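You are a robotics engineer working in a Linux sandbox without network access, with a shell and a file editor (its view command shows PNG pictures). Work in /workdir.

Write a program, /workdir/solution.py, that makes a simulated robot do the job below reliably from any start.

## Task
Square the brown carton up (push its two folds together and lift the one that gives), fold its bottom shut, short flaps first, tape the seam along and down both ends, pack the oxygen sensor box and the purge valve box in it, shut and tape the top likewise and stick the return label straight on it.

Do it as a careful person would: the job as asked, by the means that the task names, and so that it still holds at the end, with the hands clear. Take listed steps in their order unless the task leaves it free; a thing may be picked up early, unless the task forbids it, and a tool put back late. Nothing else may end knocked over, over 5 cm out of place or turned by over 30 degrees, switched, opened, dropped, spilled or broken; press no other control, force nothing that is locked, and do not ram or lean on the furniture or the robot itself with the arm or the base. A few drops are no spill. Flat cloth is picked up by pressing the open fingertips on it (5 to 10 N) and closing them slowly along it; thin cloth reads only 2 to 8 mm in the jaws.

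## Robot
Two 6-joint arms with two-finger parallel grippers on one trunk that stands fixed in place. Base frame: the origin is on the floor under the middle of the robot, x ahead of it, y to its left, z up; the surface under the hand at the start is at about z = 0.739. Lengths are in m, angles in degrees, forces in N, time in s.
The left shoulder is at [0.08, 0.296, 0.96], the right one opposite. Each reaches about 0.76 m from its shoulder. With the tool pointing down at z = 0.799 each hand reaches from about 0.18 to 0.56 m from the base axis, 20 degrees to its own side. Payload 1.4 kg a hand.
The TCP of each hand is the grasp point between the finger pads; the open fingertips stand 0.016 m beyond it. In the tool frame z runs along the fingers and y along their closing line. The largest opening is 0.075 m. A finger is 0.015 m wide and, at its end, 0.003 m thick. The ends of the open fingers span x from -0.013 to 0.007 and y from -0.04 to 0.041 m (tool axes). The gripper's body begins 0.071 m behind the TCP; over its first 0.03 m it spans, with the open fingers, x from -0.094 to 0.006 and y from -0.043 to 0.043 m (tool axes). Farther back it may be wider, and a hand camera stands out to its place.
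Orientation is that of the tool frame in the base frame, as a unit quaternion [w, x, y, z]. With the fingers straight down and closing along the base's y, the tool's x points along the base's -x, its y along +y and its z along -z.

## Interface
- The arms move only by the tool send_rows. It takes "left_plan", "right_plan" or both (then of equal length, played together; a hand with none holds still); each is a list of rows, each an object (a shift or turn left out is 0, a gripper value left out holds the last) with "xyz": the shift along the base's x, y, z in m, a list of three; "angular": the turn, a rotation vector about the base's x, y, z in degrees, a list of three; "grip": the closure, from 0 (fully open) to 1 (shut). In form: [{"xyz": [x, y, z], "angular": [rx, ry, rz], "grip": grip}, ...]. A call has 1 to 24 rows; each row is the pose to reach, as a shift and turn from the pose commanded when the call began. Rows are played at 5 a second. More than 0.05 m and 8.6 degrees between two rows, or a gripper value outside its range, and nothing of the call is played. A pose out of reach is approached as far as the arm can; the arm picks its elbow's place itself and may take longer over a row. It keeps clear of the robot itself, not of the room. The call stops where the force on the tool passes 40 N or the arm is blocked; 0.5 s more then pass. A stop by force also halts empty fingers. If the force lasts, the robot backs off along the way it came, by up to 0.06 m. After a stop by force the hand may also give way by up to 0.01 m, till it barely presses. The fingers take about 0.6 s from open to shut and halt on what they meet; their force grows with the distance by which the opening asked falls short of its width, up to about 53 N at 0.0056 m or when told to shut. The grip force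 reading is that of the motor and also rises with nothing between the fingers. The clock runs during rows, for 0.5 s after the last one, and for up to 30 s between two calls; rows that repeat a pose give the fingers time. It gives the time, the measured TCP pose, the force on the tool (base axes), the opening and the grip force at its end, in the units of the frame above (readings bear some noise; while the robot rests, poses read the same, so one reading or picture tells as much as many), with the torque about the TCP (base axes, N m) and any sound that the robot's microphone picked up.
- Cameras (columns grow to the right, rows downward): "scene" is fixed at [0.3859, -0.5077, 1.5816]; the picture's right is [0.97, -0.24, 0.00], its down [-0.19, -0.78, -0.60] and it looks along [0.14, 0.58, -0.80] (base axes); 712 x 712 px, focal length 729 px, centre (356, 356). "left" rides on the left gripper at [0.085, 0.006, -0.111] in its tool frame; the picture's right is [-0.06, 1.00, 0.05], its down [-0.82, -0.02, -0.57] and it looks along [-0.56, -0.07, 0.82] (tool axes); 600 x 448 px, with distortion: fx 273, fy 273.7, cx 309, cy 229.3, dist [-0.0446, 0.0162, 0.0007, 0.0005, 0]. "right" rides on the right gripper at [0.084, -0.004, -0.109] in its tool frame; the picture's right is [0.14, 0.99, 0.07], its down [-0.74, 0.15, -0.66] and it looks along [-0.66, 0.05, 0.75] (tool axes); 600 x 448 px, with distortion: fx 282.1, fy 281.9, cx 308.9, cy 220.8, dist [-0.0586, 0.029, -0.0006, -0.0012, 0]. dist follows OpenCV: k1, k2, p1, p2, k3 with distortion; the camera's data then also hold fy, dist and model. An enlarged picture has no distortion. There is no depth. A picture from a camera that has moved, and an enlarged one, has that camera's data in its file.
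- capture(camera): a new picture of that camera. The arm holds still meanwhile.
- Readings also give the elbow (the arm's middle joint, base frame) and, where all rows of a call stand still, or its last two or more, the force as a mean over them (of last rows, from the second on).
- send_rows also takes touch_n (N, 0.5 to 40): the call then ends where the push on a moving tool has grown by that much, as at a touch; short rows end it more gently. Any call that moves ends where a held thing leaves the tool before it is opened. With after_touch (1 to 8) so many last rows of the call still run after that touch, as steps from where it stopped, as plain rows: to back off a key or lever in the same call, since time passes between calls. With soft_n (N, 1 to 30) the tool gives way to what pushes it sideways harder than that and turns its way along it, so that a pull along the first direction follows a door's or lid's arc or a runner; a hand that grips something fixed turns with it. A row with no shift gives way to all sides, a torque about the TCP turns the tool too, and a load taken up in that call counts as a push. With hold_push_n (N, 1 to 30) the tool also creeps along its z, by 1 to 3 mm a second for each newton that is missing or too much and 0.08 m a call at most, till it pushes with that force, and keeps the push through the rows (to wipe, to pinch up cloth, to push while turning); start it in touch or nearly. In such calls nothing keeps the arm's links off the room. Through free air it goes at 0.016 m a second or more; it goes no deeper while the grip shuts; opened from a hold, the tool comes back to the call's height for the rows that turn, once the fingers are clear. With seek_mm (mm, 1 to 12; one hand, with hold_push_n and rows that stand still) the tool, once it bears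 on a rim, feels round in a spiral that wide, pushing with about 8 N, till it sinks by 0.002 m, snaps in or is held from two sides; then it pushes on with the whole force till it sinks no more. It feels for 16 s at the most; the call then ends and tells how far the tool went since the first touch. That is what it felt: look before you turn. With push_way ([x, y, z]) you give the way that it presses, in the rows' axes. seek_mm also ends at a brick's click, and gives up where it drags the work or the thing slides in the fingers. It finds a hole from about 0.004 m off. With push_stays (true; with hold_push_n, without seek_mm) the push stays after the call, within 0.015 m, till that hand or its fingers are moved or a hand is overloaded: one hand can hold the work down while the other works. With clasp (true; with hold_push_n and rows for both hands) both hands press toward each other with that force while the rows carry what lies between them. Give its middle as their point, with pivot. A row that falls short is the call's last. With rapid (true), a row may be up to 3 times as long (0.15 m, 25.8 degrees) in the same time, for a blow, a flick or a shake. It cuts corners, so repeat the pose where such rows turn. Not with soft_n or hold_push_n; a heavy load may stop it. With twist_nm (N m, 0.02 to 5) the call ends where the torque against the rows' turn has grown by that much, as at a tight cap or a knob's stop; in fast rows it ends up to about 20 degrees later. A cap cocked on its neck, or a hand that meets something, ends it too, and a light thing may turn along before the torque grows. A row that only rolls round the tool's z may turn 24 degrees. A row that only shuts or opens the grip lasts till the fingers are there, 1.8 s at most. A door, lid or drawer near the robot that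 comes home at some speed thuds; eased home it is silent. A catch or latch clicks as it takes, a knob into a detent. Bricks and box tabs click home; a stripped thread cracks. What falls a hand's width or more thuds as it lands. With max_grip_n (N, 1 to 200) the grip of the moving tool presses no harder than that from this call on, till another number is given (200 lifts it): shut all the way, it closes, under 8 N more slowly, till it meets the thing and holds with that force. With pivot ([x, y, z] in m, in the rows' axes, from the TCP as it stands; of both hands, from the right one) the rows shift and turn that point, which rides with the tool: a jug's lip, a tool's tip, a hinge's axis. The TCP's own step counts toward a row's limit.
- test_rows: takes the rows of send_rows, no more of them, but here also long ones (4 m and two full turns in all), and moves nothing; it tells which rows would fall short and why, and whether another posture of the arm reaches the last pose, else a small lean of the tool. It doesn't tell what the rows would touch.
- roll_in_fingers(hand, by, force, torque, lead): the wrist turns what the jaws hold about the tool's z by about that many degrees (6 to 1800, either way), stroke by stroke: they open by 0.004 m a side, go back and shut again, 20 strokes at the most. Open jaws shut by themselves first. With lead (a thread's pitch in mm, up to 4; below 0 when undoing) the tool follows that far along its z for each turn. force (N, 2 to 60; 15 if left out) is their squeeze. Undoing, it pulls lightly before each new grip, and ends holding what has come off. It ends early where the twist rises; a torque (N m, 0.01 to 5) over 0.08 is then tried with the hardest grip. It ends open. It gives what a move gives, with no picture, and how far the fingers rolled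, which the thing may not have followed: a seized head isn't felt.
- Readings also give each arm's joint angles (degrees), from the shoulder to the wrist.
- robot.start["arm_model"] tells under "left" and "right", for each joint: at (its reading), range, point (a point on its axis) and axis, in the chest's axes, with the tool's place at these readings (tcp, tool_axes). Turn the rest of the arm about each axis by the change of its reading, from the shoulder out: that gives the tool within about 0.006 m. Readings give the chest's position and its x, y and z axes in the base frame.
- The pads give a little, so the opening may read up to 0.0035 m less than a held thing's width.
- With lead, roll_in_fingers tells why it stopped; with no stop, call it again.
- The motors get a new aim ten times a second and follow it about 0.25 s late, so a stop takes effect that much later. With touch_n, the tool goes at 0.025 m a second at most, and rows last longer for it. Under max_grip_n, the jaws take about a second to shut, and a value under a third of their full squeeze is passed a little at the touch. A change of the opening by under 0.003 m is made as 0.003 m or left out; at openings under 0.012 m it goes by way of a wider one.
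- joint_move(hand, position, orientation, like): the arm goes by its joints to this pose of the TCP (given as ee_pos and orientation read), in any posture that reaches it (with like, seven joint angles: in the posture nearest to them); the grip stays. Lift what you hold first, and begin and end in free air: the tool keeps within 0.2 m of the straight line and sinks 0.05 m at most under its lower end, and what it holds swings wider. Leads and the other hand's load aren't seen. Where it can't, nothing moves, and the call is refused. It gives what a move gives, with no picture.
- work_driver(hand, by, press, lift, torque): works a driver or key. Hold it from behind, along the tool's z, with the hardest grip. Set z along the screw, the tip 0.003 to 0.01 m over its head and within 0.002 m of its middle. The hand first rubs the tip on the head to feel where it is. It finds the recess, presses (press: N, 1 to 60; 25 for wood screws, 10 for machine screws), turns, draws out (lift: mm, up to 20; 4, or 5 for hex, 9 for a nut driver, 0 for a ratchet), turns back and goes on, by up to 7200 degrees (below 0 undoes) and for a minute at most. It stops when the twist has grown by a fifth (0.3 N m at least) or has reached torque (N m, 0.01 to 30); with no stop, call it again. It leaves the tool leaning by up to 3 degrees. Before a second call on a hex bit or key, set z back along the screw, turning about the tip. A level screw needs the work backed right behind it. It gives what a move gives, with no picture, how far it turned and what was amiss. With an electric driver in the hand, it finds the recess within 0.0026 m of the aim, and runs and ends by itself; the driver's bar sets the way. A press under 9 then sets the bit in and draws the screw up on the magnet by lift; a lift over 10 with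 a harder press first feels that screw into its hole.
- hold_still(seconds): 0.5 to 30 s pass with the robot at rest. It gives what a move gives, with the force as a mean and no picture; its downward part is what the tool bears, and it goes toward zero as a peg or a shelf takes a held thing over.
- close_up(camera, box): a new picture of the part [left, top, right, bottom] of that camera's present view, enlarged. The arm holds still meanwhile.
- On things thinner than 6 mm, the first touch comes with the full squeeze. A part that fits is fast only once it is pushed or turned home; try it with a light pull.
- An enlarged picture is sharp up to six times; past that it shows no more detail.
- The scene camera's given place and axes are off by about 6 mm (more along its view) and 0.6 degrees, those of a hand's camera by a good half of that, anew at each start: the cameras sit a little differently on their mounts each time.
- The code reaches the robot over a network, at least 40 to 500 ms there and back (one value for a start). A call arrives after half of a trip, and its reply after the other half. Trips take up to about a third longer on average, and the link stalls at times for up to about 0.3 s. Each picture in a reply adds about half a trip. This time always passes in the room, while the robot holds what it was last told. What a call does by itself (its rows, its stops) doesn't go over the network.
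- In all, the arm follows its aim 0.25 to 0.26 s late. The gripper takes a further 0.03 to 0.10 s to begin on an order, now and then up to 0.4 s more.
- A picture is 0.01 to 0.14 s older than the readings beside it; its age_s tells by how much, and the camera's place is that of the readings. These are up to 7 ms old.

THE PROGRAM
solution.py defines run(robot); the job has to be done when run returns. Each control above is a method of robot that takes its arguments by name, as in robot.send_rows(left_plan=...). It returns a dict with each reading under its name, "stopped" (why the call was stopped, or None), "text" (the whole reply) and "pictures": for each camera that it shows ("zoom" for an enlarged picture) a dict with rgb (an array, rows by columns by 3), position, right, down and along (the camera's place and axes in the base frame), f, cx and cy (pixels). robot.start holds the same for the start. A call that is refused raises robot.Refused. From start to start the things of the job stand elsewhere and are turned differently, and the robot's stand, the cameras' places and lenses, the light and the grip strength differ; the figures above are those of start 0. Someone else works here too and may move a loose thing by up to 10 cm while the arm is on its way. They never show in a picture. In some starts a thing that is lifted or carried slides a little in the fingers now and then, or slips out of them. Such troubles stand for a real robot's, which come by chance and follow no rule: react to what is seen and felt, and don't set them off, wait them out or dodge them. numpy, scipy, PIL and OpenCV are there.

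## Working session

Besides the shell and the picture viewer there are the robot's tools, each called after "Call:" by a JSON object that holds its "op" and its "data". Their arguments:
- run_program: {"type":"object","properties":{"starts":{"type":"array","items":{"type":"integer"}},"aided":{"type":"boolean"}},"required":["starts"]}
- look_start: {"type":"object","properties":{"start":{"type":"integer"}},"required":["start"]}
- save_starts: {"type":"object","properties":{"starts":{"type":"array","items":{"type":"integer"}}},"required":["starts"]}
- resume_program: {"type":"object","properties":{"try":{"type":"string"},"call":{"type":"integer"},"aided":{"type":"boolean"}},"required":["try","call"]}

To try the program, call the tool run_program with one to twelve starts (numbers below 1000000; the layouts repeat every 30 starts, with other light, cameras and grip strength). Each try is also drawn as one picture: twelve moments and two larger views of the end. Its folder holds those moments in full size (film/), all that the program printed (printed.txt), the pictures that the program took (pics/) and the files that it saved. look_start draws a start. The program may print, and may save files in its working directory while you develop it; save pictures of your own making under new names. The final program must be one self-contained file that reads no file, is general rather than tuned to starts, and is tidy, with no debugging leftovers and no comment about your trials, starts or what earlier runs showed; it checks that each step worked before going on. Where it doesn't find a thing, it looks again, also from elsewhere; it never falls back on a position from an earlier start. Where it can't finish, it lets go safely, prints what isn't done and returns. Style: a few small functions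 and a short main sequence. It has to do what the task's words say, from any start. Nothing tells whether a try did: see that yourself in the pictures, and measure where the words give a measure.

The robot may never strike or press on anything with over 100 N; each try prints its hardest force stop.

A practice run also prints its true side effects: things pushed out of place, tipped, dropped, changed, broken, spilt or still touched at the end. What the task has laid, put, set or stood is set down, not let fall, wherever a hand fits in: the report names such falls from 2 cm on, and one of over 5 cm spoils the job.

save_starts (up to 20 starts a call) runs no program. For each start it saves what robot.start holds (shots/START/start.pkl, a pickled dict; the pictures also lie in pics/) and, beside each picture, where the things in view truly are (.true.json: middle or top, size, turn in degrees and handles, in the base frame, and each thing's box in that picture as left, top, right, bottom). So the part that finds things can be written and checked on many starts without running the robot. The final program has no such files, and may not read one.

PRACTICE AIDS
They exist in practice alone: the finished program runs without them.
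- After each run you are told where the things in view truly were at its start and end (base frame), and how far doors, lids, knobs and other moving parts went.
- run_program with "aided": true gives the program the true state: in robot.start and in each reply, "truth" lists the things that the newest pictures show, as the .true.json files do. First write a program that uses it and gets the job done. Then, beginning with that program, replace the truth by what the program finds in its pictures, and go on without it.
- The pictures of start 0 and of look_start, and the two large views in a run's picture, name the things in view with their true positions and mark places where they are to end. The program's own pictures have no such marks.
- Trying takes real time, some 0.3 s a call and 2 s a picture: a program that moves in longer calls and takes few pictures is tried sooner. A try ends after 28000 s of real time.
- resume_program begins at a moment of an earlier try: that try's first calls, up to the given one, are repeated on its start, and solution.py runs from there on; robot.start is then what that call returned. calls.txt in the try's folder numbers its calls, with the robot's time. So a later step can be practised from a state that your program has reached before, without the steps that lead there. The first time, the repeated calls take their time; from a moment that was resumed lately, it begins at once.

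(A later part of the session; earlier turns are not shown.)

```bash
cd /workdir && ls && wc -l src/*.py && cat src/a_geom.py src/b_arm.py
```

```text
__pycache__
dev.py
exp.py
harness.py
off.py
pics
runs
sheet.py
shots
solution.py
src
start0
tmp
v.sh
  121 src/a_geom.py
  214 src/b_arm.py
   56 src/c2_shapes.py
  127 src/c_camera.py
   18 src/d_survey.py
  108 src/e_fit.py
   94 src/f_plan.py
   74 src/g_bench.py
   84 src/h_turn.py
  896 total
import numpy as np
import cv2
from scipy.optimize import least_squares
from scipy.spatial.transform import Rotation

HANDS = ("left", "right")
X, Y, Z = np.eye(3)


class Failed(Exception):
    """A step of the job could not be done."""


# ------------------------------------- geometry (for single items and for stacks)

def vec(*values):
    return np.stack(np.broadcast_arrays(*values), axis=-1).astype(float)


def length(v):
    return np.linalg.norm(v, axis=-1)


def unit(v):
    return np.asarray(v, float) / length(v)[..., None]


def sind(degrees):
    return np.sin(np.radians(degrees))


def cosd(degrees):
    return np.cos(np.radians(degrees))


def angle_of(y, x):
    return np.degrees(np.arctan2(y, x))


def heading(v):
    return angle_of(v[..., 1], v[..., 0])


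def wrap(degrees, period=360.0):
    return (degrees + period / 2) % period - period / 2


def from_turn(turn):
    turn = np.radians(np.asarray(turn, float))
    return Rotation.from_rotvec(turn.reshape(-1, 3)).as_matrix().reshape(turn.shape + (3,))


def turn_of(R):
    return np.degrees(Rotation.from_matrix(R.reshape(-1, 3, 3)).as_rotvec()).reshape(R.shape[:-1])


def rot(axis, degrees):
    return from_turn(unit(axis) * np.asarray(degrees, float)[..., None])


def pose(p=(0, 0, 0), R=np.eye(3)):
    T = np.zeros(np.broadcast_shapes(np.shape(p)[:-1], R.shape[:-2]) + (4, 4))
    T[..., :3, :3], T[..., :3, 3], T[..., 3, 3] = R, p, 1
    return T


def turned(axis, degrees):
    return pose(R=rot(axis, degrees))


def inv(T):
    return np.linalg.inv(T)


def apply(T, points):
    """One pose on any points, or a stack of poses on one point."""
    return np.asarray(points, float) @ np.swapaxes(T[..., :3, :3], -1, -2) + T[..., :3, 3]


def shifted(T, shift):
    return pose(shift) @ T


def difference(T, origin):
    return np.r_[T[:3, 3] - origin[:3, 3], turn_of(T[:3, :3] @ origin[:3, :3].T)]


def blend(A, B, share):
    step = share * difference(B, A)
    return pose(A[:3, 3] + step[:3], from_turn(step[3:]) @ A[:3, :3])


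def aim(fingers, camera_side):
    """Tool axes with z along `fingers` and x as near to `camera_side` as that allows."""
    y = unit(np.cross(fingers, camera_side))
    z = np.broadcast_to(unit(fingers), y.shape)
    return np.stack([np.cross(y, z), y, z], axis=-1)


def fit(misses, start, spread, scales, guess=None):
    """Least squares that shrug off outliers, coarse to fine; `spread` tells how far `start` may be off."""
    x, spread = np.array(start if guess is None else guess, float), np.asarray(spread, float)
    for scale in scales:
        miss = misses(x)
        slope = np.column_stack([(misses(x + step) - miss) * 1e3 for step in np.diag(spread * 1e-3)])
        weight = 1 / (scale ** 2 + miss ** 2)
        normal = slope.T @ (slope * weight[:, None]) + np.eye(len(x))
        x -= spread * np.linalg.solve(normal, slope.T @ (miss * weight) + (x - start) / spread)
    return x


def search(cost, low, high, count=300, rounds=7):
    """The values between two bounds that cost least: tried at random, then ever closer around the best."""
    dice, low, high = np.random.default_rng(0), np.array(low, float), np.array(high, float)
    tried = dice.uniform(low, high, (2 * count, len(low)))
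    for k in range(rounds):
        costs = cost(tried)
        best = tried[np.argsort(costs)[:12]]
        scatter = dice.normal(size=(count, len(low))) * (high - low) * 0.14 * 0.65 ** k * dice.uniform(0.3, 1, (count, 1))
        tried = np.r_[best, np.clip(best[dice.integers(12, size=count)] + scatter, low, high)]
    return best[0], costs.min()


# ---------------------------------------------------------------- kinematics

SIDE = {"left": 1.0, "right": -1.0}
OTHER = {"left": "right", "right": "left"}
SHOULDER_AHEAD, UPPER_ARM, FOREARM, WRIST_LINK = 0.02, 0.264, vec(0.245, 0, 0.06), 0.074
WRIST_TO_TCP = vec(0.044, 0, 0.1663)
FINGER_END = vec(0, 0, 0.016)
TOOL_AT_ZERO = np.column_stack([-Z, Y, X])
JOINT_AXES = (Z, Y, Y, Y, -Z, X)
JOINT_LOW, JOINT_HIGH = vec(-148, -88, 2, -88, -88, -118), vec(173, 118, 175, 88, 88, 118)
LINK_MASSES = ((1, 1.4, (0, 0, 0.13)), (2, 1.0, (0.12, 0, 0.05)), (3, 0.45, (0.06, 0, 0.03)),
               (4, 0.4, (0.03, 0, 0)), (6, 0.65, (-0.03, 0, -0.09)))
JOINT_STIFFNESS = np.radians(vec(78, 78, 78, 10.5, 10.5, 10.5))


def arm_foot(hand):
    return vec(0.06, 0.3 * SIDE[hand], 0.96)


def link_frames(hand, q):
    """Frames at the six joints and at the TCP; q is counted alike on both arms."""
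    frames = [pose(arm_foot(hand))]
    shifts = (0 * X, SHOULDER_AHEAD * X, UPPER_ARM * Z, FOREARM, WRIST_LINK * X, 0 * X)
    for shift, axis, angle in zip(shifts, JOINT_AXES, np.moveaxis(q - vec(0, 0, 90, 0, 0, 0), -1, 0)):
        frames.append(frames[-1] @ pose(shift, rot(axis, angle)))
    return frames[1:] + [frames[-1] @ pose(TOOL_AT_ZERO @ WRIST_TO_TCP, TOOL_AT_ZERO)]


def tool_pose(hand, q):
    return link_frames(hand, q)[-1]


def solve_joints(hand, T):
    """Joint angles for a tool pose, and the degrees left to the nearest limit (below 0: out of reach)."""
    wrist = apply(T, -WRIST_TO_TCP) - arm_foot(hand)
    yaw = heading(wrist)
    R = rot(Z, -yaw) @ T[..., :3, :3] @ TOOL_AT_ZERO.T
    pitch = wrap(angle_of(-R[..., 2, 0], R[..., 0, 0]) - 60) + 60
    swing = -np.degrees(np.arcsin(np.clip(R[..., 1, 0], -1, 1)))
    roll = angle_of(-R[..., 1, 2], R[..., 1, 1])
    out = length(wrist[..., :2]) - SHOULDER_AHEAD - WRIST_LINK * cosd(pitch)
    up = wrist[..., 2] + WRIST_LINK * sind(pitch)
    span, fore = np.hypot(out, up), length(FOREARM)
    bend = np.degrees(np.arccos(np.clip((span ** 2 - UPPER_ARM ** 2 - fore ** 2) / (2 * UPPER_ARM * fore), -1, 1)))
    lean = angle_of(out, up) - angle_of(fore * sind(bend), UPPER_ARM + fore * cosd(bend))
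    elbow = bend + angle_of(FOREARM[2], FOREARM[0])
    q = vec(yaw, lean, elbow, pitch + 90 - lean - elbow, swing, roll)
    return q, np.minimum(np.minimum(q - JOINT_LOW, JOINT_HIGH - q).min(-1), (UPPER_ARM + fore - 0.002 - span) * 500)


def within_reach(hand, T):
    """The pose itself, or the nearest one that keeps the joints off their limits."""
    q, spare = solve_joints(hand, T)
    if spare >= 1:
        return T
    low, high = np.maximum(JOINT_LOW + 1.5, vec(-180, -180, 29, -180, -180, -180)), JOINT_HIGH - 1.5

    def miss(joints):
        return difference(tool_pose(hand, joints), T) * vec(1000, 1000, 1000, 0.5, 0.5, 0.5)

    return tool_pose(hand, least_squares(miss, np.clip(q, low + 1, high - 1), bounds=(low, high), xtol=1e-4).x)


def joint_torques(frames, point, force, link=5):
    """What a force at a point of a link does to the joints before it."""
    axes = np.array([F[:3, :3] @ axis for F, axis in zip(frames, JOINT_AXES)])
    levers = point - np.array([F[:3, 3] for F in frames[:6]])
    return np.sum(np.cross(levers, force) * axes, axis=1) * (np.arange(6) <= link)


def weight_torques(frames):
    return sum(joint_torques(frames, apply(frames[link], at), -9.81 * mass * Z, link) for link, mass, at in LINK_MASSES)


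def joint_give(load, way):
    """Degrees by which the links lie off their motors: they sag under load and have some play."""
    return (vec(0.04, 0.045, 0.01, 0.2, 0.25, 0.6) * load + vec(0, 0, 0, 0.08, 0.15, 0.03) * np.tanh(load / 0.05)
            - vec(0.18, 0.04, 0, 0, 0.04, 0.03) * way)


def joint_lag(load, way):
    """Degrees by which friction keeps the motors behind their aim."""
    return way * (vec(0.25, 0.23, 0.48, 0.18, 0.44, 0.4) + vec(0, 0.055, 0, 0.22, 0, 0) * abs(load)) \
        - vec(0, 0.018, 0.008, 0, 0, 0) * load


def read_joints(reply, hand):
    a, s = reply[hand + "_joint angles"], -SIDE[hand]
    return vec(s * a[0], a[1], a[3], a[4], s * (a[5] - 90), s * a[6])


def read_pose(reply, hand):
    w, x, y, z = reply[hand + "_orientation"]
    return pose(reply[hand + "_ee_pos"], Rotation.from_quat([x, y, z, w]).as_matrix())


def camera_pose(picture):
    axes = np.column_stack([picture[axis] for axis in ("right", "down", "along")])
    return pose(picture["position"], Rotation.from_matrix(axes).as_matrix())


# -------------------------------------------------------------------- motion

def too_long(step):
    return length(step[:3]) > 0.0495 or length(step[3:]) > 8.55


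class Arm:
    """What is known of one arm: its errors, where it is meant to be and what it was told."""

    def __init__(self, hand, reply):
        self.hand, self.zero, self.eye, self.stand = hand, np.zeros(6), np.eye(4), np.eye(4)
        self.way, self.trim, self.push = np.zeros(6), np.zeros(6), np.zeros(3)
        self.told = self.goal = read_pose(reply, hand)
        self.mount = np.eye(4)
        self.carry()
        self.note(reply)

    def carry(self, weight=0.0, middle=FINGER_END, end=FINGER_END, balls=()):
        """Tells what the hand holds, in the tool's frame: its weight, its working end and its shape."""
        self.weight, self.middle, self.end, self.held = weight, middle, end, balls

    def burden(self, frames):
        return joint_torques(frames, apply(frames[6], self.middle), -self.weight * Z) \
            + joint_torques(frames, apply(frames[6], self.end), -self.push)

    def note(self, reply):
        self.read = read_pose(reply, self.hand)
        self.force, self.width = np.array(reply[self.hand + "_wrist_force"]), reply[self.hand + "_grip_width"]

    def joints(self):
        """The links' true angles, but for the errors of their zeros."""
        q = solve_joints(self.hand, self.read)[0]
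        frames = link_frames(self.hand, q)
        return q + joint_give(weight_torques(frames) + self.burden(frames), self.way)

    def at(self):
        return self.stand @ tool_pose(self.hand, self.joints() + self.zero)

    def order_for(self, T, push):
        """The pose to ask for, so that the hand truly gets to T and pushes with that force there."""
        q, before = (solve_joints(self.hand, inv(self.stand) @ place)[0] for place in (T, self.goal))
        frames = link_frames(self.hand, q)
        self.way = np.clip(self.way + (q - before) / 0.12, -1, 1)
        self.goal, self.push = T, push
        burden = self.burden(frames)
        load = weight_torques(frames) + burden
        motors = q - self.zero - joint_give(load, self.way) + joint_lag(load, self.way) - burden / JOINT_STIFFNESS + self.trim
        return within_reach(self.hand, tool_pose(self.hand, motors))


class Arms(dict):
    """Moves the hands through true poses in the base frame."""

    def __init__(self, robot):
        super().__init__({hand: Arm(hand, robot.start) for hand in HANDS})
        self.robot = robot

    def play(self, waiting, grips, options):
        """Sends rows of ordered poses; gives the reason if that was stopped."""
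        hands = list(waiting[0])
        while waiting:
            origin = {hand: self[hand].told for hand in hands}
            plans, last = {hand: [] for hand in hands}, {hand: np.zeros(6) for hand in hands}
            while waiting and all(len(plans[hand]) < 24 and length(last[hand][3:]) < 160 for hand in hands):
                row = {hand: difference(T, origin[hand]) for hand, T in waiting[0].items()}
                if any(too_long(row[hand] - last[hand]) for hand in hands):
                    waiting.insert(0, {hand: blend(self[hand].told, T, 0.5) for hand, T in waiting[0].items()})
                    continue
                for hand, T in waiting.pop(0).items():
                    self[hand].told, last[hand] = T, row[hand]
                    closure = {"grip": float(grips[hand])} if grips and hand in grips else {}
                    plans[hand].append({"xyz": row[hand][:3].tolist(), "angular": row[hand][3:].tolist(), **closure})
            self.reply = self.robot.send_rows(**{hand + "_plan": rows for hand, rows in plans.items()}, **options)
            for arm in self.values():
                arm.note(self.reply)
            stopped = self.reply["stopped"] or ("out of reach" if "out of reach" in self.reply["text"] else None)
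            if stopped:
                for hand in hands:
                    self[hand].told, self[hand].goal, self[hand].push = self[hand].read, self[hand].at(), np.zeros(3)
                return stopped
        return None

    def move(self, speed=0.15, spin=38.0, grips=None, push=None, left=None, right=None, **options):
        """Moves one hand or both through poses, in straight lines and in step with each other."""
        goals = {hand: [goal] if isinstance(goal, np.ndarray) else list(goal)
                 for hand, goal in zip(HANDS, (left, right)) if goal is not None}
        paths = {hand: [self[hand].goal] for hand in goals}
        for k in range(max(len(goal) for goal in goals.values())):
            legs = {hand: (paths[hand][-1], goal[min(k, len(goal) - 1)]) for hand, goal in goals.items()}
            gaps = [difference(B, A) for A, B in legs.values()]
            seconds = max(max(length(gap[:3]) / speed, length(gap[3:]) / spin) for gap in gaps)
            steps = max(1, int(np.ceil(5 * seconds - 1e-6)))
            for hand, (A, B) in legs.items():
                paths[hand] += [blend(A, B, (i + 1) / steps) for i in range(steps)]
        orders = {}
        for hand, path in paths.items():
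            forces = np.linspace(self[hand].push, (push or {}).get(hand, np.zeros(3)), len(path))
            orders[hand] = [self[hand].order_for(T, force) for T, force in zip(path[1:], forces[1:])]
        return self.play([dict(zip(orders, row)) for row in zip(*orders.values())], grips, options)

    def swing(self, grips=None, **goals):
        """Goes to poses through free air, turning all joints evenly."""
        ends = {hand: [solve_joints(hand, T)[0] for T in (self[hand].goal, goal)] for hand, goal in goals.items()}
        steps = max(2, int(max(np.abs(b - a).max() for a, b in ends.values()) / 20) + 1)
        return self.move(0.22, 40, grips, **{
            hand: [tool_pose(hand, a + (b - a) * i / steps) for i in range(1, steps)] + [goals[hand]]
            for hand, (a, b) in ends.items()})

    def grip(self, hand, closure, **options):
        self.play([{hand: self[hand].told}], {hand: closure}, options)
        return self[hand].width
```

```bash
cd /workdir && cat src/c_camera.py src/c2_shapes.py src/d_survey.py src/e_fit.py
```

```text
# ------------------------------------------------------------------- cameras

class View:
    """A picture from a hand's camera, with the true place from which it was taken."""

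    def __init__(self, arms, hand):
        arm, picture = arms[hand], arms.robot.capture(camera=hand)["pictures"][hand]
        self.hand, self.rgb = hand, np.ascontiguousarray(picture["rgb"], np.uint8)
        self.lens = np.array([[picture["f"], 0, picture["cx"] - 0.5],
                              [0, picture.get("fy", picture["f"]), picture["cy"] - 0.5], [0, 0, 1]])
        self.distortion = np.array(picture.get("dist", np.zeros(5)), float)
        self.mount = arm.mount = inv(arm.read) @ camera_pose(picture)
        self.joints = {name: arms[name].joints() for name in HANDS}
        self.widths = {name: arms[name].width for name in HANDS}
        self.place(arm)
        self.tones = np.log(cv2.GaussianBlur(self.rgb, (0, 0), 0.7).astype(np.float32) + 60)
        self.hidden, self.maps = robot_mask(self, arms), {}

    def coloured(self, colour):
        if colour not in self.maps:
            self.maps[colour] = colour_map(self, colour)
        return self.maps[colour]

    def place(self, arm):
        self.tool = arm.stand @ tool_pose(self.hand, self.joints[self.hand] + arm.zero)
        self.frame = self.tool @ self.mount @ arm.eye
        self.origin = self.frame[:3, 3]
        return self.frame

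    def pixels(self, points):
        """Where points show in the picture; far outside of it for those out of view."""
        seen = apply(inv(self.frame), points)
        depth = np.maximum(seen[..., 2], 0.45 * np.linalg.norm(seen, axis=-1) + 1e-9)
        x, y = seen[..., 0] / depth, seen[..., 1] / depth
        (k1, k2, p1, p2, k3), r = self.distortion, x * x + y * y
        gain = 1 + r * (k1 + r * (k2 + r * k3))
        bent = np.stack([x * gain + 2 * p1 * x * y + p2 * (r + 2 * x * x),
                         y * gain + 2 * p2 * x * y + p1 * (r + 2 * y * y)], axis=-1)
        return np.where(seen[..., 2:] > 0, bent * self.lens[[0, 1], [0, 1]] + self.lens[:2, 2], -1e4)

    def bearings(self, pixels):
        """Unit rays through pixels, in the camera's axes."""
        flat = cv2.undistortPoints(np.asarray(pixels, float).reshape(-1, 1, 2), self.lens, self.distortion)[:, 0]
        rays = np.c_[flat, np.ones(len(flat))]
        return rays / np.linalg.norm(rays, axis=1, keepdims=True)


def features(view):
    """Bearings and descriptors of the marks in a picture, without those on the gripper."""
    grey = cv2.cvtColor(view.rgb, cv2.COLOR_RGB2GRAY)
    gripper = [(0.006, y, z) for z, half in ((0.02, 0.045), (-0.055, 0.068), (-0.1, 0.068)) for y in (-half, half)]
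    free = np.full(grey.shape, 255, np.uint8)
    cv2.fillConvexPoly(free, cv2.convexHull(view.pixels(apply(view.tool, gripper)).astype(np.int32)), 0)
    marks, looks = cv2.SIFT_create(1800, contrastThreshold=0.02).detectAndCompute(grey, free)
    if len(marks) < 2:
        return np.tile(Z, (2, 1)), np.zeros((2, 128), np.float32)
    return view.bearings(np.array([mark.pt for mark in marks]) - 0.25), np.sqrt(looks / looks.sum(1, keepdims=True))


def shared_marks(first, second):
    """The bearings, in either picture, of the marks that both show."""
    likeness = first[1] @ second[1].T
    rows, best, mutual = np.arange(len(likeness)), likeness.argmax(1), likeness.argmax(0)
    gap = 1 - likeness[rows, best]
    likeness[rows, best] = 0
    clear = (gap < 0.6 * (1 - likeness.max(1))) & (mutual[best] == rows)
    a, b = first[0][clear], second[0][best[clear]]
    if len(a) >= 15:
        agree = cv2.findEssentialMat(a[:, :2] / a[:, 2:], b[:, :2] / b[:, 2:], np.eye(3), cv2.USAC_MAGSAC, 0.999, 0.004)[1]
        if agree is not None and agree.sum() >= 15:
            keep = np.flatnonzero(agree)
            keep = keep[np.linspace(0, len(keep) - 1, min(len(keep), 100)).astype(int)]
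            return a[keep], b[keep]
    return a[:0], b[:0]


class Calibration:
    """Finds the errors of the joints' zeros and of the cameras' mounts that make all the views agree."""
    SPREAD = np.tile(vec(0.4, 0.4, 0.4, 2.5, 2, 3, 0.003, 0.003, 0.004, 0.3, 0.3, 0.3), 2)

    def __init__(self, arms, views):
        self.arms, self.views = arms, views
        marks = [features(view) for view in views]
        pairs = [(i, j, *shared_marks(marks[i], marks[j])) for i in range(len(views)) for j in range(i)]
        self.seen_in = [np.concatenate([np.full(len(pair[2]), pair[k]) for pair in pairs]) for k in (0, 1)]
        self.rays = [np.concatenate([pair[k] for pair in pairs]) for k in (2, 3)]
        self.errors = fit(self.misses, np.zeros(24), self.SPREAD, (30, 15, 8, 4, 2, 1, 0.6, 0.6))
        self.adopt(self.errors)
        for view in views:
            view.hidden = robot_mask(view, arms)

    def adopt(self, errors):
        for arm, error in zip(self.arms.values(), errors.reshape(2, 12)):
            arm.zero, arm.eye = error[:6].copy(), pose(error[6:9], from_turn(error[9:]))
        return np.array([view.place(self.arms[view.hand]) for view in self.views])

    def misses(self, errors):
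        frames = self.adopt(errors)
        a, b = (np.einsum("nij,nj->ni", frames[k, :3, :3], ray) for k, ray in zip(self.seen_in, self.rays))
        base = frames[self.seen_in[0], :3, 3] - frames[self.seen_in[1], :3, 3]
        base /= np.linalg.norm(base, axis=1, keepdims=True)
        planes = np.cross(base, a), np.cross(base, b)
        return 275 * np.sum(planes[0] * b, 1) / np.sqrt(np.sum(planes[0] ** 2 + planes[1] ** 2, 1) + 1e-4)

    def level_on(self, rough):
        """Refines the errors on the flat carton, takes its plane for the level and gives its frame."""
        def placed(x):
            return rough @ pose(x[:3], from_turn(x[3:]))

        def shape(x):
            return carton_blocks(placed(x) @ tube_middle(2), 2)

        spread = vec(0.03, 0.03, 0.02, 2, 2, 5)
        x = fit_shape(self.views, shape, np.zeros(6), spread, "brown")[0]
        edges = [find_edges(view, shape(x), "brown", 3, 0.02) for view in self.views]
        x = fit(lambda x: np.r_[self.misses(x[6:]), edge_misses(self.views, edges, shape(x[:6]))],
                np.zeros(30), np.r_[spread, self.SPREAD], (1.5, 0.8, 0.6, 0.6), np.r_[x, self.errors])
        tilted = placed(x[:6])
        level = pose(tilted[:3, 3], rot(Z, heading(tilted[:3, 0])))
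        for arm in self.arms.values():
            arm.stand = level @ inv(tilted)
        self.adopt(x[6:])
        for arm in self.arms.values():
            arm.goal = arm.at()
        return level


# -------------------------------------------------------------------- shapes

BOARD, LONG, SHORT, DEEP, FLAP, SLOT = 0.0035, 0.24, 0.17, 0.101, 0.0865, 0.007
FRONT, RIGHT, BACK, LEFT = range(4)
BOTTOM, TOP = -1, 1


def tube_middle(opening):
    """The carton's frame, from the outside of its front wall: x along that wall, y toward the top end, z inwards."""
    return pose(BOARD * Z + SHORT / 2 * vec(cosd(opening), 0, sind(opening)))


def wall_frames(opening):
    """The middle of each wall in the carton's frame: x along the wall, y along the tube, z inwards."""
    rise = SHORT * vec(cosd(opening), 0, sind(opening))
    a, b = (-LONG * X - rise) / 2, (LONG * X - rise) / 2
    creases = (a, b, b + rise, a + rise, a)
    return [pose((creases[k] + creases[k + 1]) / 2, rot(-Y, angle)) @ pose(-BOARD / 2 * Z)
            for k, angle in enumerate((0, opening, 180, 180 + opening))]


def flap_frame(walls, end, side, angle):
    """On a flap's crease: x along it, y toward the top end while it is unfolded, z inwards."""
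    return walls[side] @ pose(end * (DEEP / 2 - BOARD * (side % 2)) * Y, rot(X, end * angle))


def carton_blocks(frame, opening, flaps=np.zeros(8)):
    walls, blocks = wall_frames(opening), []
    for side, span in enumerate((LONG, SHORT, LONG, SHORT)):
        blocks.append((frame @ walls[side], vec(span, DEEP, BOARD) / 2))
        for end, angle in ((BOTTOM, flaps[side]), (TOP, flaps[4 + side])):
            blocks.append((frame @ flap_frame(walls, end, side, angle) @ pose(end * FLAP / 2 * Y),
                           vec(span - SLOT, FLAP, BOARD) / 2))
    return blocks


def corners(low, high):
    return np.array([(x, y, z) for x in (low[0], high[0]) for y in (low[1], high[1]) for z in (low[2], high[2])])


def arm_hulls(hand, q, width):
    """The arm as convex pieces, each given by its corners."""
    frames = link_frames(hand, q)
    sections = ((0.016, -0.007, 0.003), (-0.024, -0.04, 0.011), (-0.056, -0.09, 0.027))
    hand_pieces = [[(x, side * (width / 2 + y), z) for z, back, thick in sections[k:k + 2]
                    for x in (back, 0.007) for y in (0, thick)] for side in (-1, 1) for k in (0, 1)]
    hand_pieces += [corners((-0.094, -0.047, -0.09), (0.007, 0.047, -0.055)),
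                    corners((-0.076, -0.032, -0.2), (-0.012, 0.032, -0.09)),
                    corners((-0.02, -0.008, -0.13), (0.08, 0.008, -0.114)),
                    corners((0.072, -0.018, -0.135), (0.104, 0.018, -0.103))]
    return [apply(frames[6], piece) for piece in hand_pieces] + [
        apply(frames[3], corners((-0.035, -0.04, -0.035), (0.108, 0.04, 0.1))),
        apply(frames[2], corners((-0.04, -0.04, 0.0), (0.25, 0.04, 0.095))),
        apply(frames[1], corners((-0.04, -0.045, -0.04), (0.04, 0.045, 0.3)))]


LOOKOUTS = (((-25, 32, 68, 81, 9, 42), (25, 20, 94, 79, 12, 54)),
            ((-45, -22, 131, 25, -18, 99), (13, 8, 53, 80, -35, 106)),
            ((-48, -2, 92, 79, -46, 78), (-36, -2, 134, 29, -52, 51)),
            ((22, -14, 95, 79, 4, 73), (-44, 22, 112, 42, -54, 33)),
            ((-31, 31, 82, 81, -26, -7), (17, 28, 75, 80, -3, -43)),
            ((3, 8, 133, 11, 51, -89), (20, -12, 72, 80, 50, -101)),
            ((0, 15, 54, 77, 54, -105), (54, -12, 120, 42, 53, -77)),
            ((-25, 0, 100, 80, 0, -10), (-15, 0, 100, 80, 0, 10)))


def look_around(arms):
    views = []
    for postures in LOOKOUTS:
        arms.swing(dict(left=1, right=1), **{hand: tool_pose(hand, vec(*q)) for hand, q in zip(HANDS, postures)})
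        views += [View(arms, hand) for hand in HANDS]
    return views


# ------------------------------------------------- fitting shapes to pictures

def colour_map(view, colour):
    """From 0 to 1 for each pixel: how well it has that colour."""
    r, g, b = np.log(cv2.GaussianBlur(view.rgb, (0, 0), 0.8).astype(np.float32) + 6).transpose(2, 0, 1)
    margins = {"brown": (r - b - 0.3, 2 * (g - b - 0.1), 0.75 - r + g, 2 * (r - g + 0.02), r - 3.7),
               "blue": (b - r - 0.75, 2 * (b - g - 0.2)),
               "green": (g - r - 0.55, 2 * (g - b - 0.15)),
               "red": (r - g - 0.7, 0.45 - g + b)}[colour]
    return np.clip(0.5 + 4 * np.min(margins, axis=0), 0, 1)


def robot_mask(view, arms):
    mask = np.zeros(view.rgb.shape[:2], np.uint8)
    for hand, arm in arms.items():
        for hull in arm_hulls(hand, view.joints[hand] + arm.zero, view.widths[hand])[:5 if hand == view.hand else None]:
            pixels = view.pixels(apply(arm.stand, hull))
            if pixels.min() > -5e3:
                cv2.fillConvexPoly(mask, cv2.convexHull(pixels.astype(np.int32)), 1)
    return cv2.dilate(mask, np.ones((7, 7), np.uint8))


def sample(image, pixels, outside=0):
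    x, y = np.asarray(pixels, np.float32).reshape(len(pixels), -1, 2).transpose(2, 0, 1)
    found = cv2.remap(image, x, y, cv2.INTER_LINEAR, borderValue=outside)
    return found.reshape(pixels.shape[:-1] + image.shape[2:])


def first_hits(blocks, origin, rays):
    """How far each ray gets before it meets a block, and which way the face there looks."""
    reach, facing = np.full(len(rays), np.inf), np.zeros((len(rays), 3))
    for T, half in blocks:
        start, along = apply(inv(T), origin), rays @ T[:3, :3] + 1e-12
        enter, leave = (-np.sign(along) * half - start) / along, (np.sign(along) * half - start) / along
        far = enter.max(1)
        hit = (far < leave.min(1)) & (far > 0) & (far < reach)
        reach[hit], facing[hit] = far[hit], T[:3, :3].T[enter.argmax(1)[hit]]
    return reach, facing


def outline(view, blocks, spacing):
    """Points on the blocks' outlines that the view shows: block, place on it, outward way in the picture, and
    whether something other than the blocks lies behind."""
    found = []
    for k, (T, half) in enumerate(blocks):
        eye = apply(inv(T), view.origin)
        for a, b, c in ((0, 1, 2), (1, 2, 0), (2, 0, 1)):
            count = int(2 * half[a] / spacing)
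            for sb, sc in ((1, 1), (1, -1), (-1, 1), (-1, -1)):
                if count and (sb * eye[b] > half[b]) != (sc * eye[c] > half[c]):
                    out = sb * np.eye(3)[b] + sc * np.eye(3)[c]
                    found += [np.r_[k, (out + np.eye(3)[a] * ((2 * i + 1) / count - 1)) * half, T[:3, a], T[:3, :3] @ out]
                              for i in range(count)]
    found = np.array(found)
    index, local, along, out = found[:, 0].astype(int), found[:, 1:4], found[:, 4:7], found[:, 7:]
    sight = on_blocks(blocks, index, local) - view.origin
    across = np.cross(sight, along)
    across *= (np.sign(np.sum(across * out, 1)) * np.linalg.norm(sight, axis=1) / np.linalg.norm(across, axis=1))[:, None]
    (inner, inner_face), (outer, outer_face) = (first_hits(blocks, view.origin, sight + s * across) for s in (-0.003, 0.01))
    pixels = view.pixels(view.origin + sight)
    normals = view.pixels(view.origin + sight + 0.003 * across) - pixels
    tangents = view.pixels(view.origin + sight + 0.001 * along) - pixels + 1e-9
    sideways = tangents[:, ::-1] * (1, -1) / np.linalg.norm(tangents, axis=1, keepdims=True)
    sideways *= np.sign(np.sum(sideways * normals, 1))[:, None]
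    shown = (first_hits(blocks, view.origin, sight)[0] > 0.995) & (outer > 0.97)
    shown &= (outer > 1.05) | (abs(np.sum(inner_face * outer_face, 1)) < 0.9)
    return index[shown], local[shown], pixels[shown], sideways[shown], np.isinf(outer[shown])


def on_blocks(blocks, index, local):
    frames = np.array([T for T, _ in blocks])[index]
    return np.einsum("nij,nj->ni", frames[:, :3, :3], local) + frames[:, :3, 3]


def find_edges(view, blocks, colour, reach, spacing=0.008):
    """Pairs points of the outline with the edges that the picture has within `reach` pixels of them."""
    index, local, pixels, sideways, alone = outline(view, blocks, spacing)
    if not len(index):
        return index, local, pixels, sideways, np.zeros(0, bool)
    steps = np.arange(-reach - 3, reach + 4)
    lines = pixels[:, None] + steps[:, None] * sideways[:, None]
    tones, own = sample(view.tones, lines), sample(view.coloured(colour), lines)
    hidden = sample(view.hidden, lines, 1) > 0
    change = np.linalg.norm(tones[:, 4:-2] - tones[:, 2:-4], axis=2)
    fitting = own[:, :-6] * np.where(alone[:, None], 1 - own[:, 6:], own[:, 6:]) * ~(hidden[:, :-6] | hidden[:, 6:])
    peaks = np.pad((change[:, 1:-1] >= change[:, :-2]) & (change[:, 1:-1] > change[:, 2:]), ((0, 0), (1, 1)))
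    score = peaks * (change > 0.06) * (fitting > 0.3) * np.sqrt(change) * fitting * (1 - 0.5 * abs(steps[3:-3]) / reach)
    rows, best = np.arange(len(index)), np.clip(score.argmax(1), 1, 2 * reach - 1)
    a, b, c = (change[rows, best + k] for k in (-1, 0, 1))
    offset = best - reach + np.clip((a - c) / (2 * (a - 2 * b + c) - 1e-9), -0.5, 0.5)
    seen = ~hidden[:, reach:reach + 7].any(1)
    return index[seen], local[seen], (pixels + offset[:, None] * sideways)[seen], sideways[seen], score[rows, best][seen] > 0


def edge_misses(views, edges, blocks):
    return np.concatenate([np.sum((view.pixels(on_blocks(blocks, index, local)) - at) * way, 1)[found]
                           for view, (index, local, at, way, found) in zip(views, edges)])


def fit_shape(views, shape, start, spread, colour, reaches=(16, 10, 6, 4, 3), spacing=0.008):
    """Moves the blocks shape(x) onto the edges in the views; gives x and the share of the outline that fits."""
    x = np.array(start, float)
    for reach in reaches:
        edges = [find_edges(view, shape(x), colour, reach, spacing) for view in views]
        x = fit(lambda x: edge_misses(views, edges, shape(x)), start, spread, (reach / 2, reach / 4), x)
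    return x, np.sum(abs(edge_misses(views, edges, shape(x))) < 2) / max(1, sum(len(edge[0]) for edge in edges))
```

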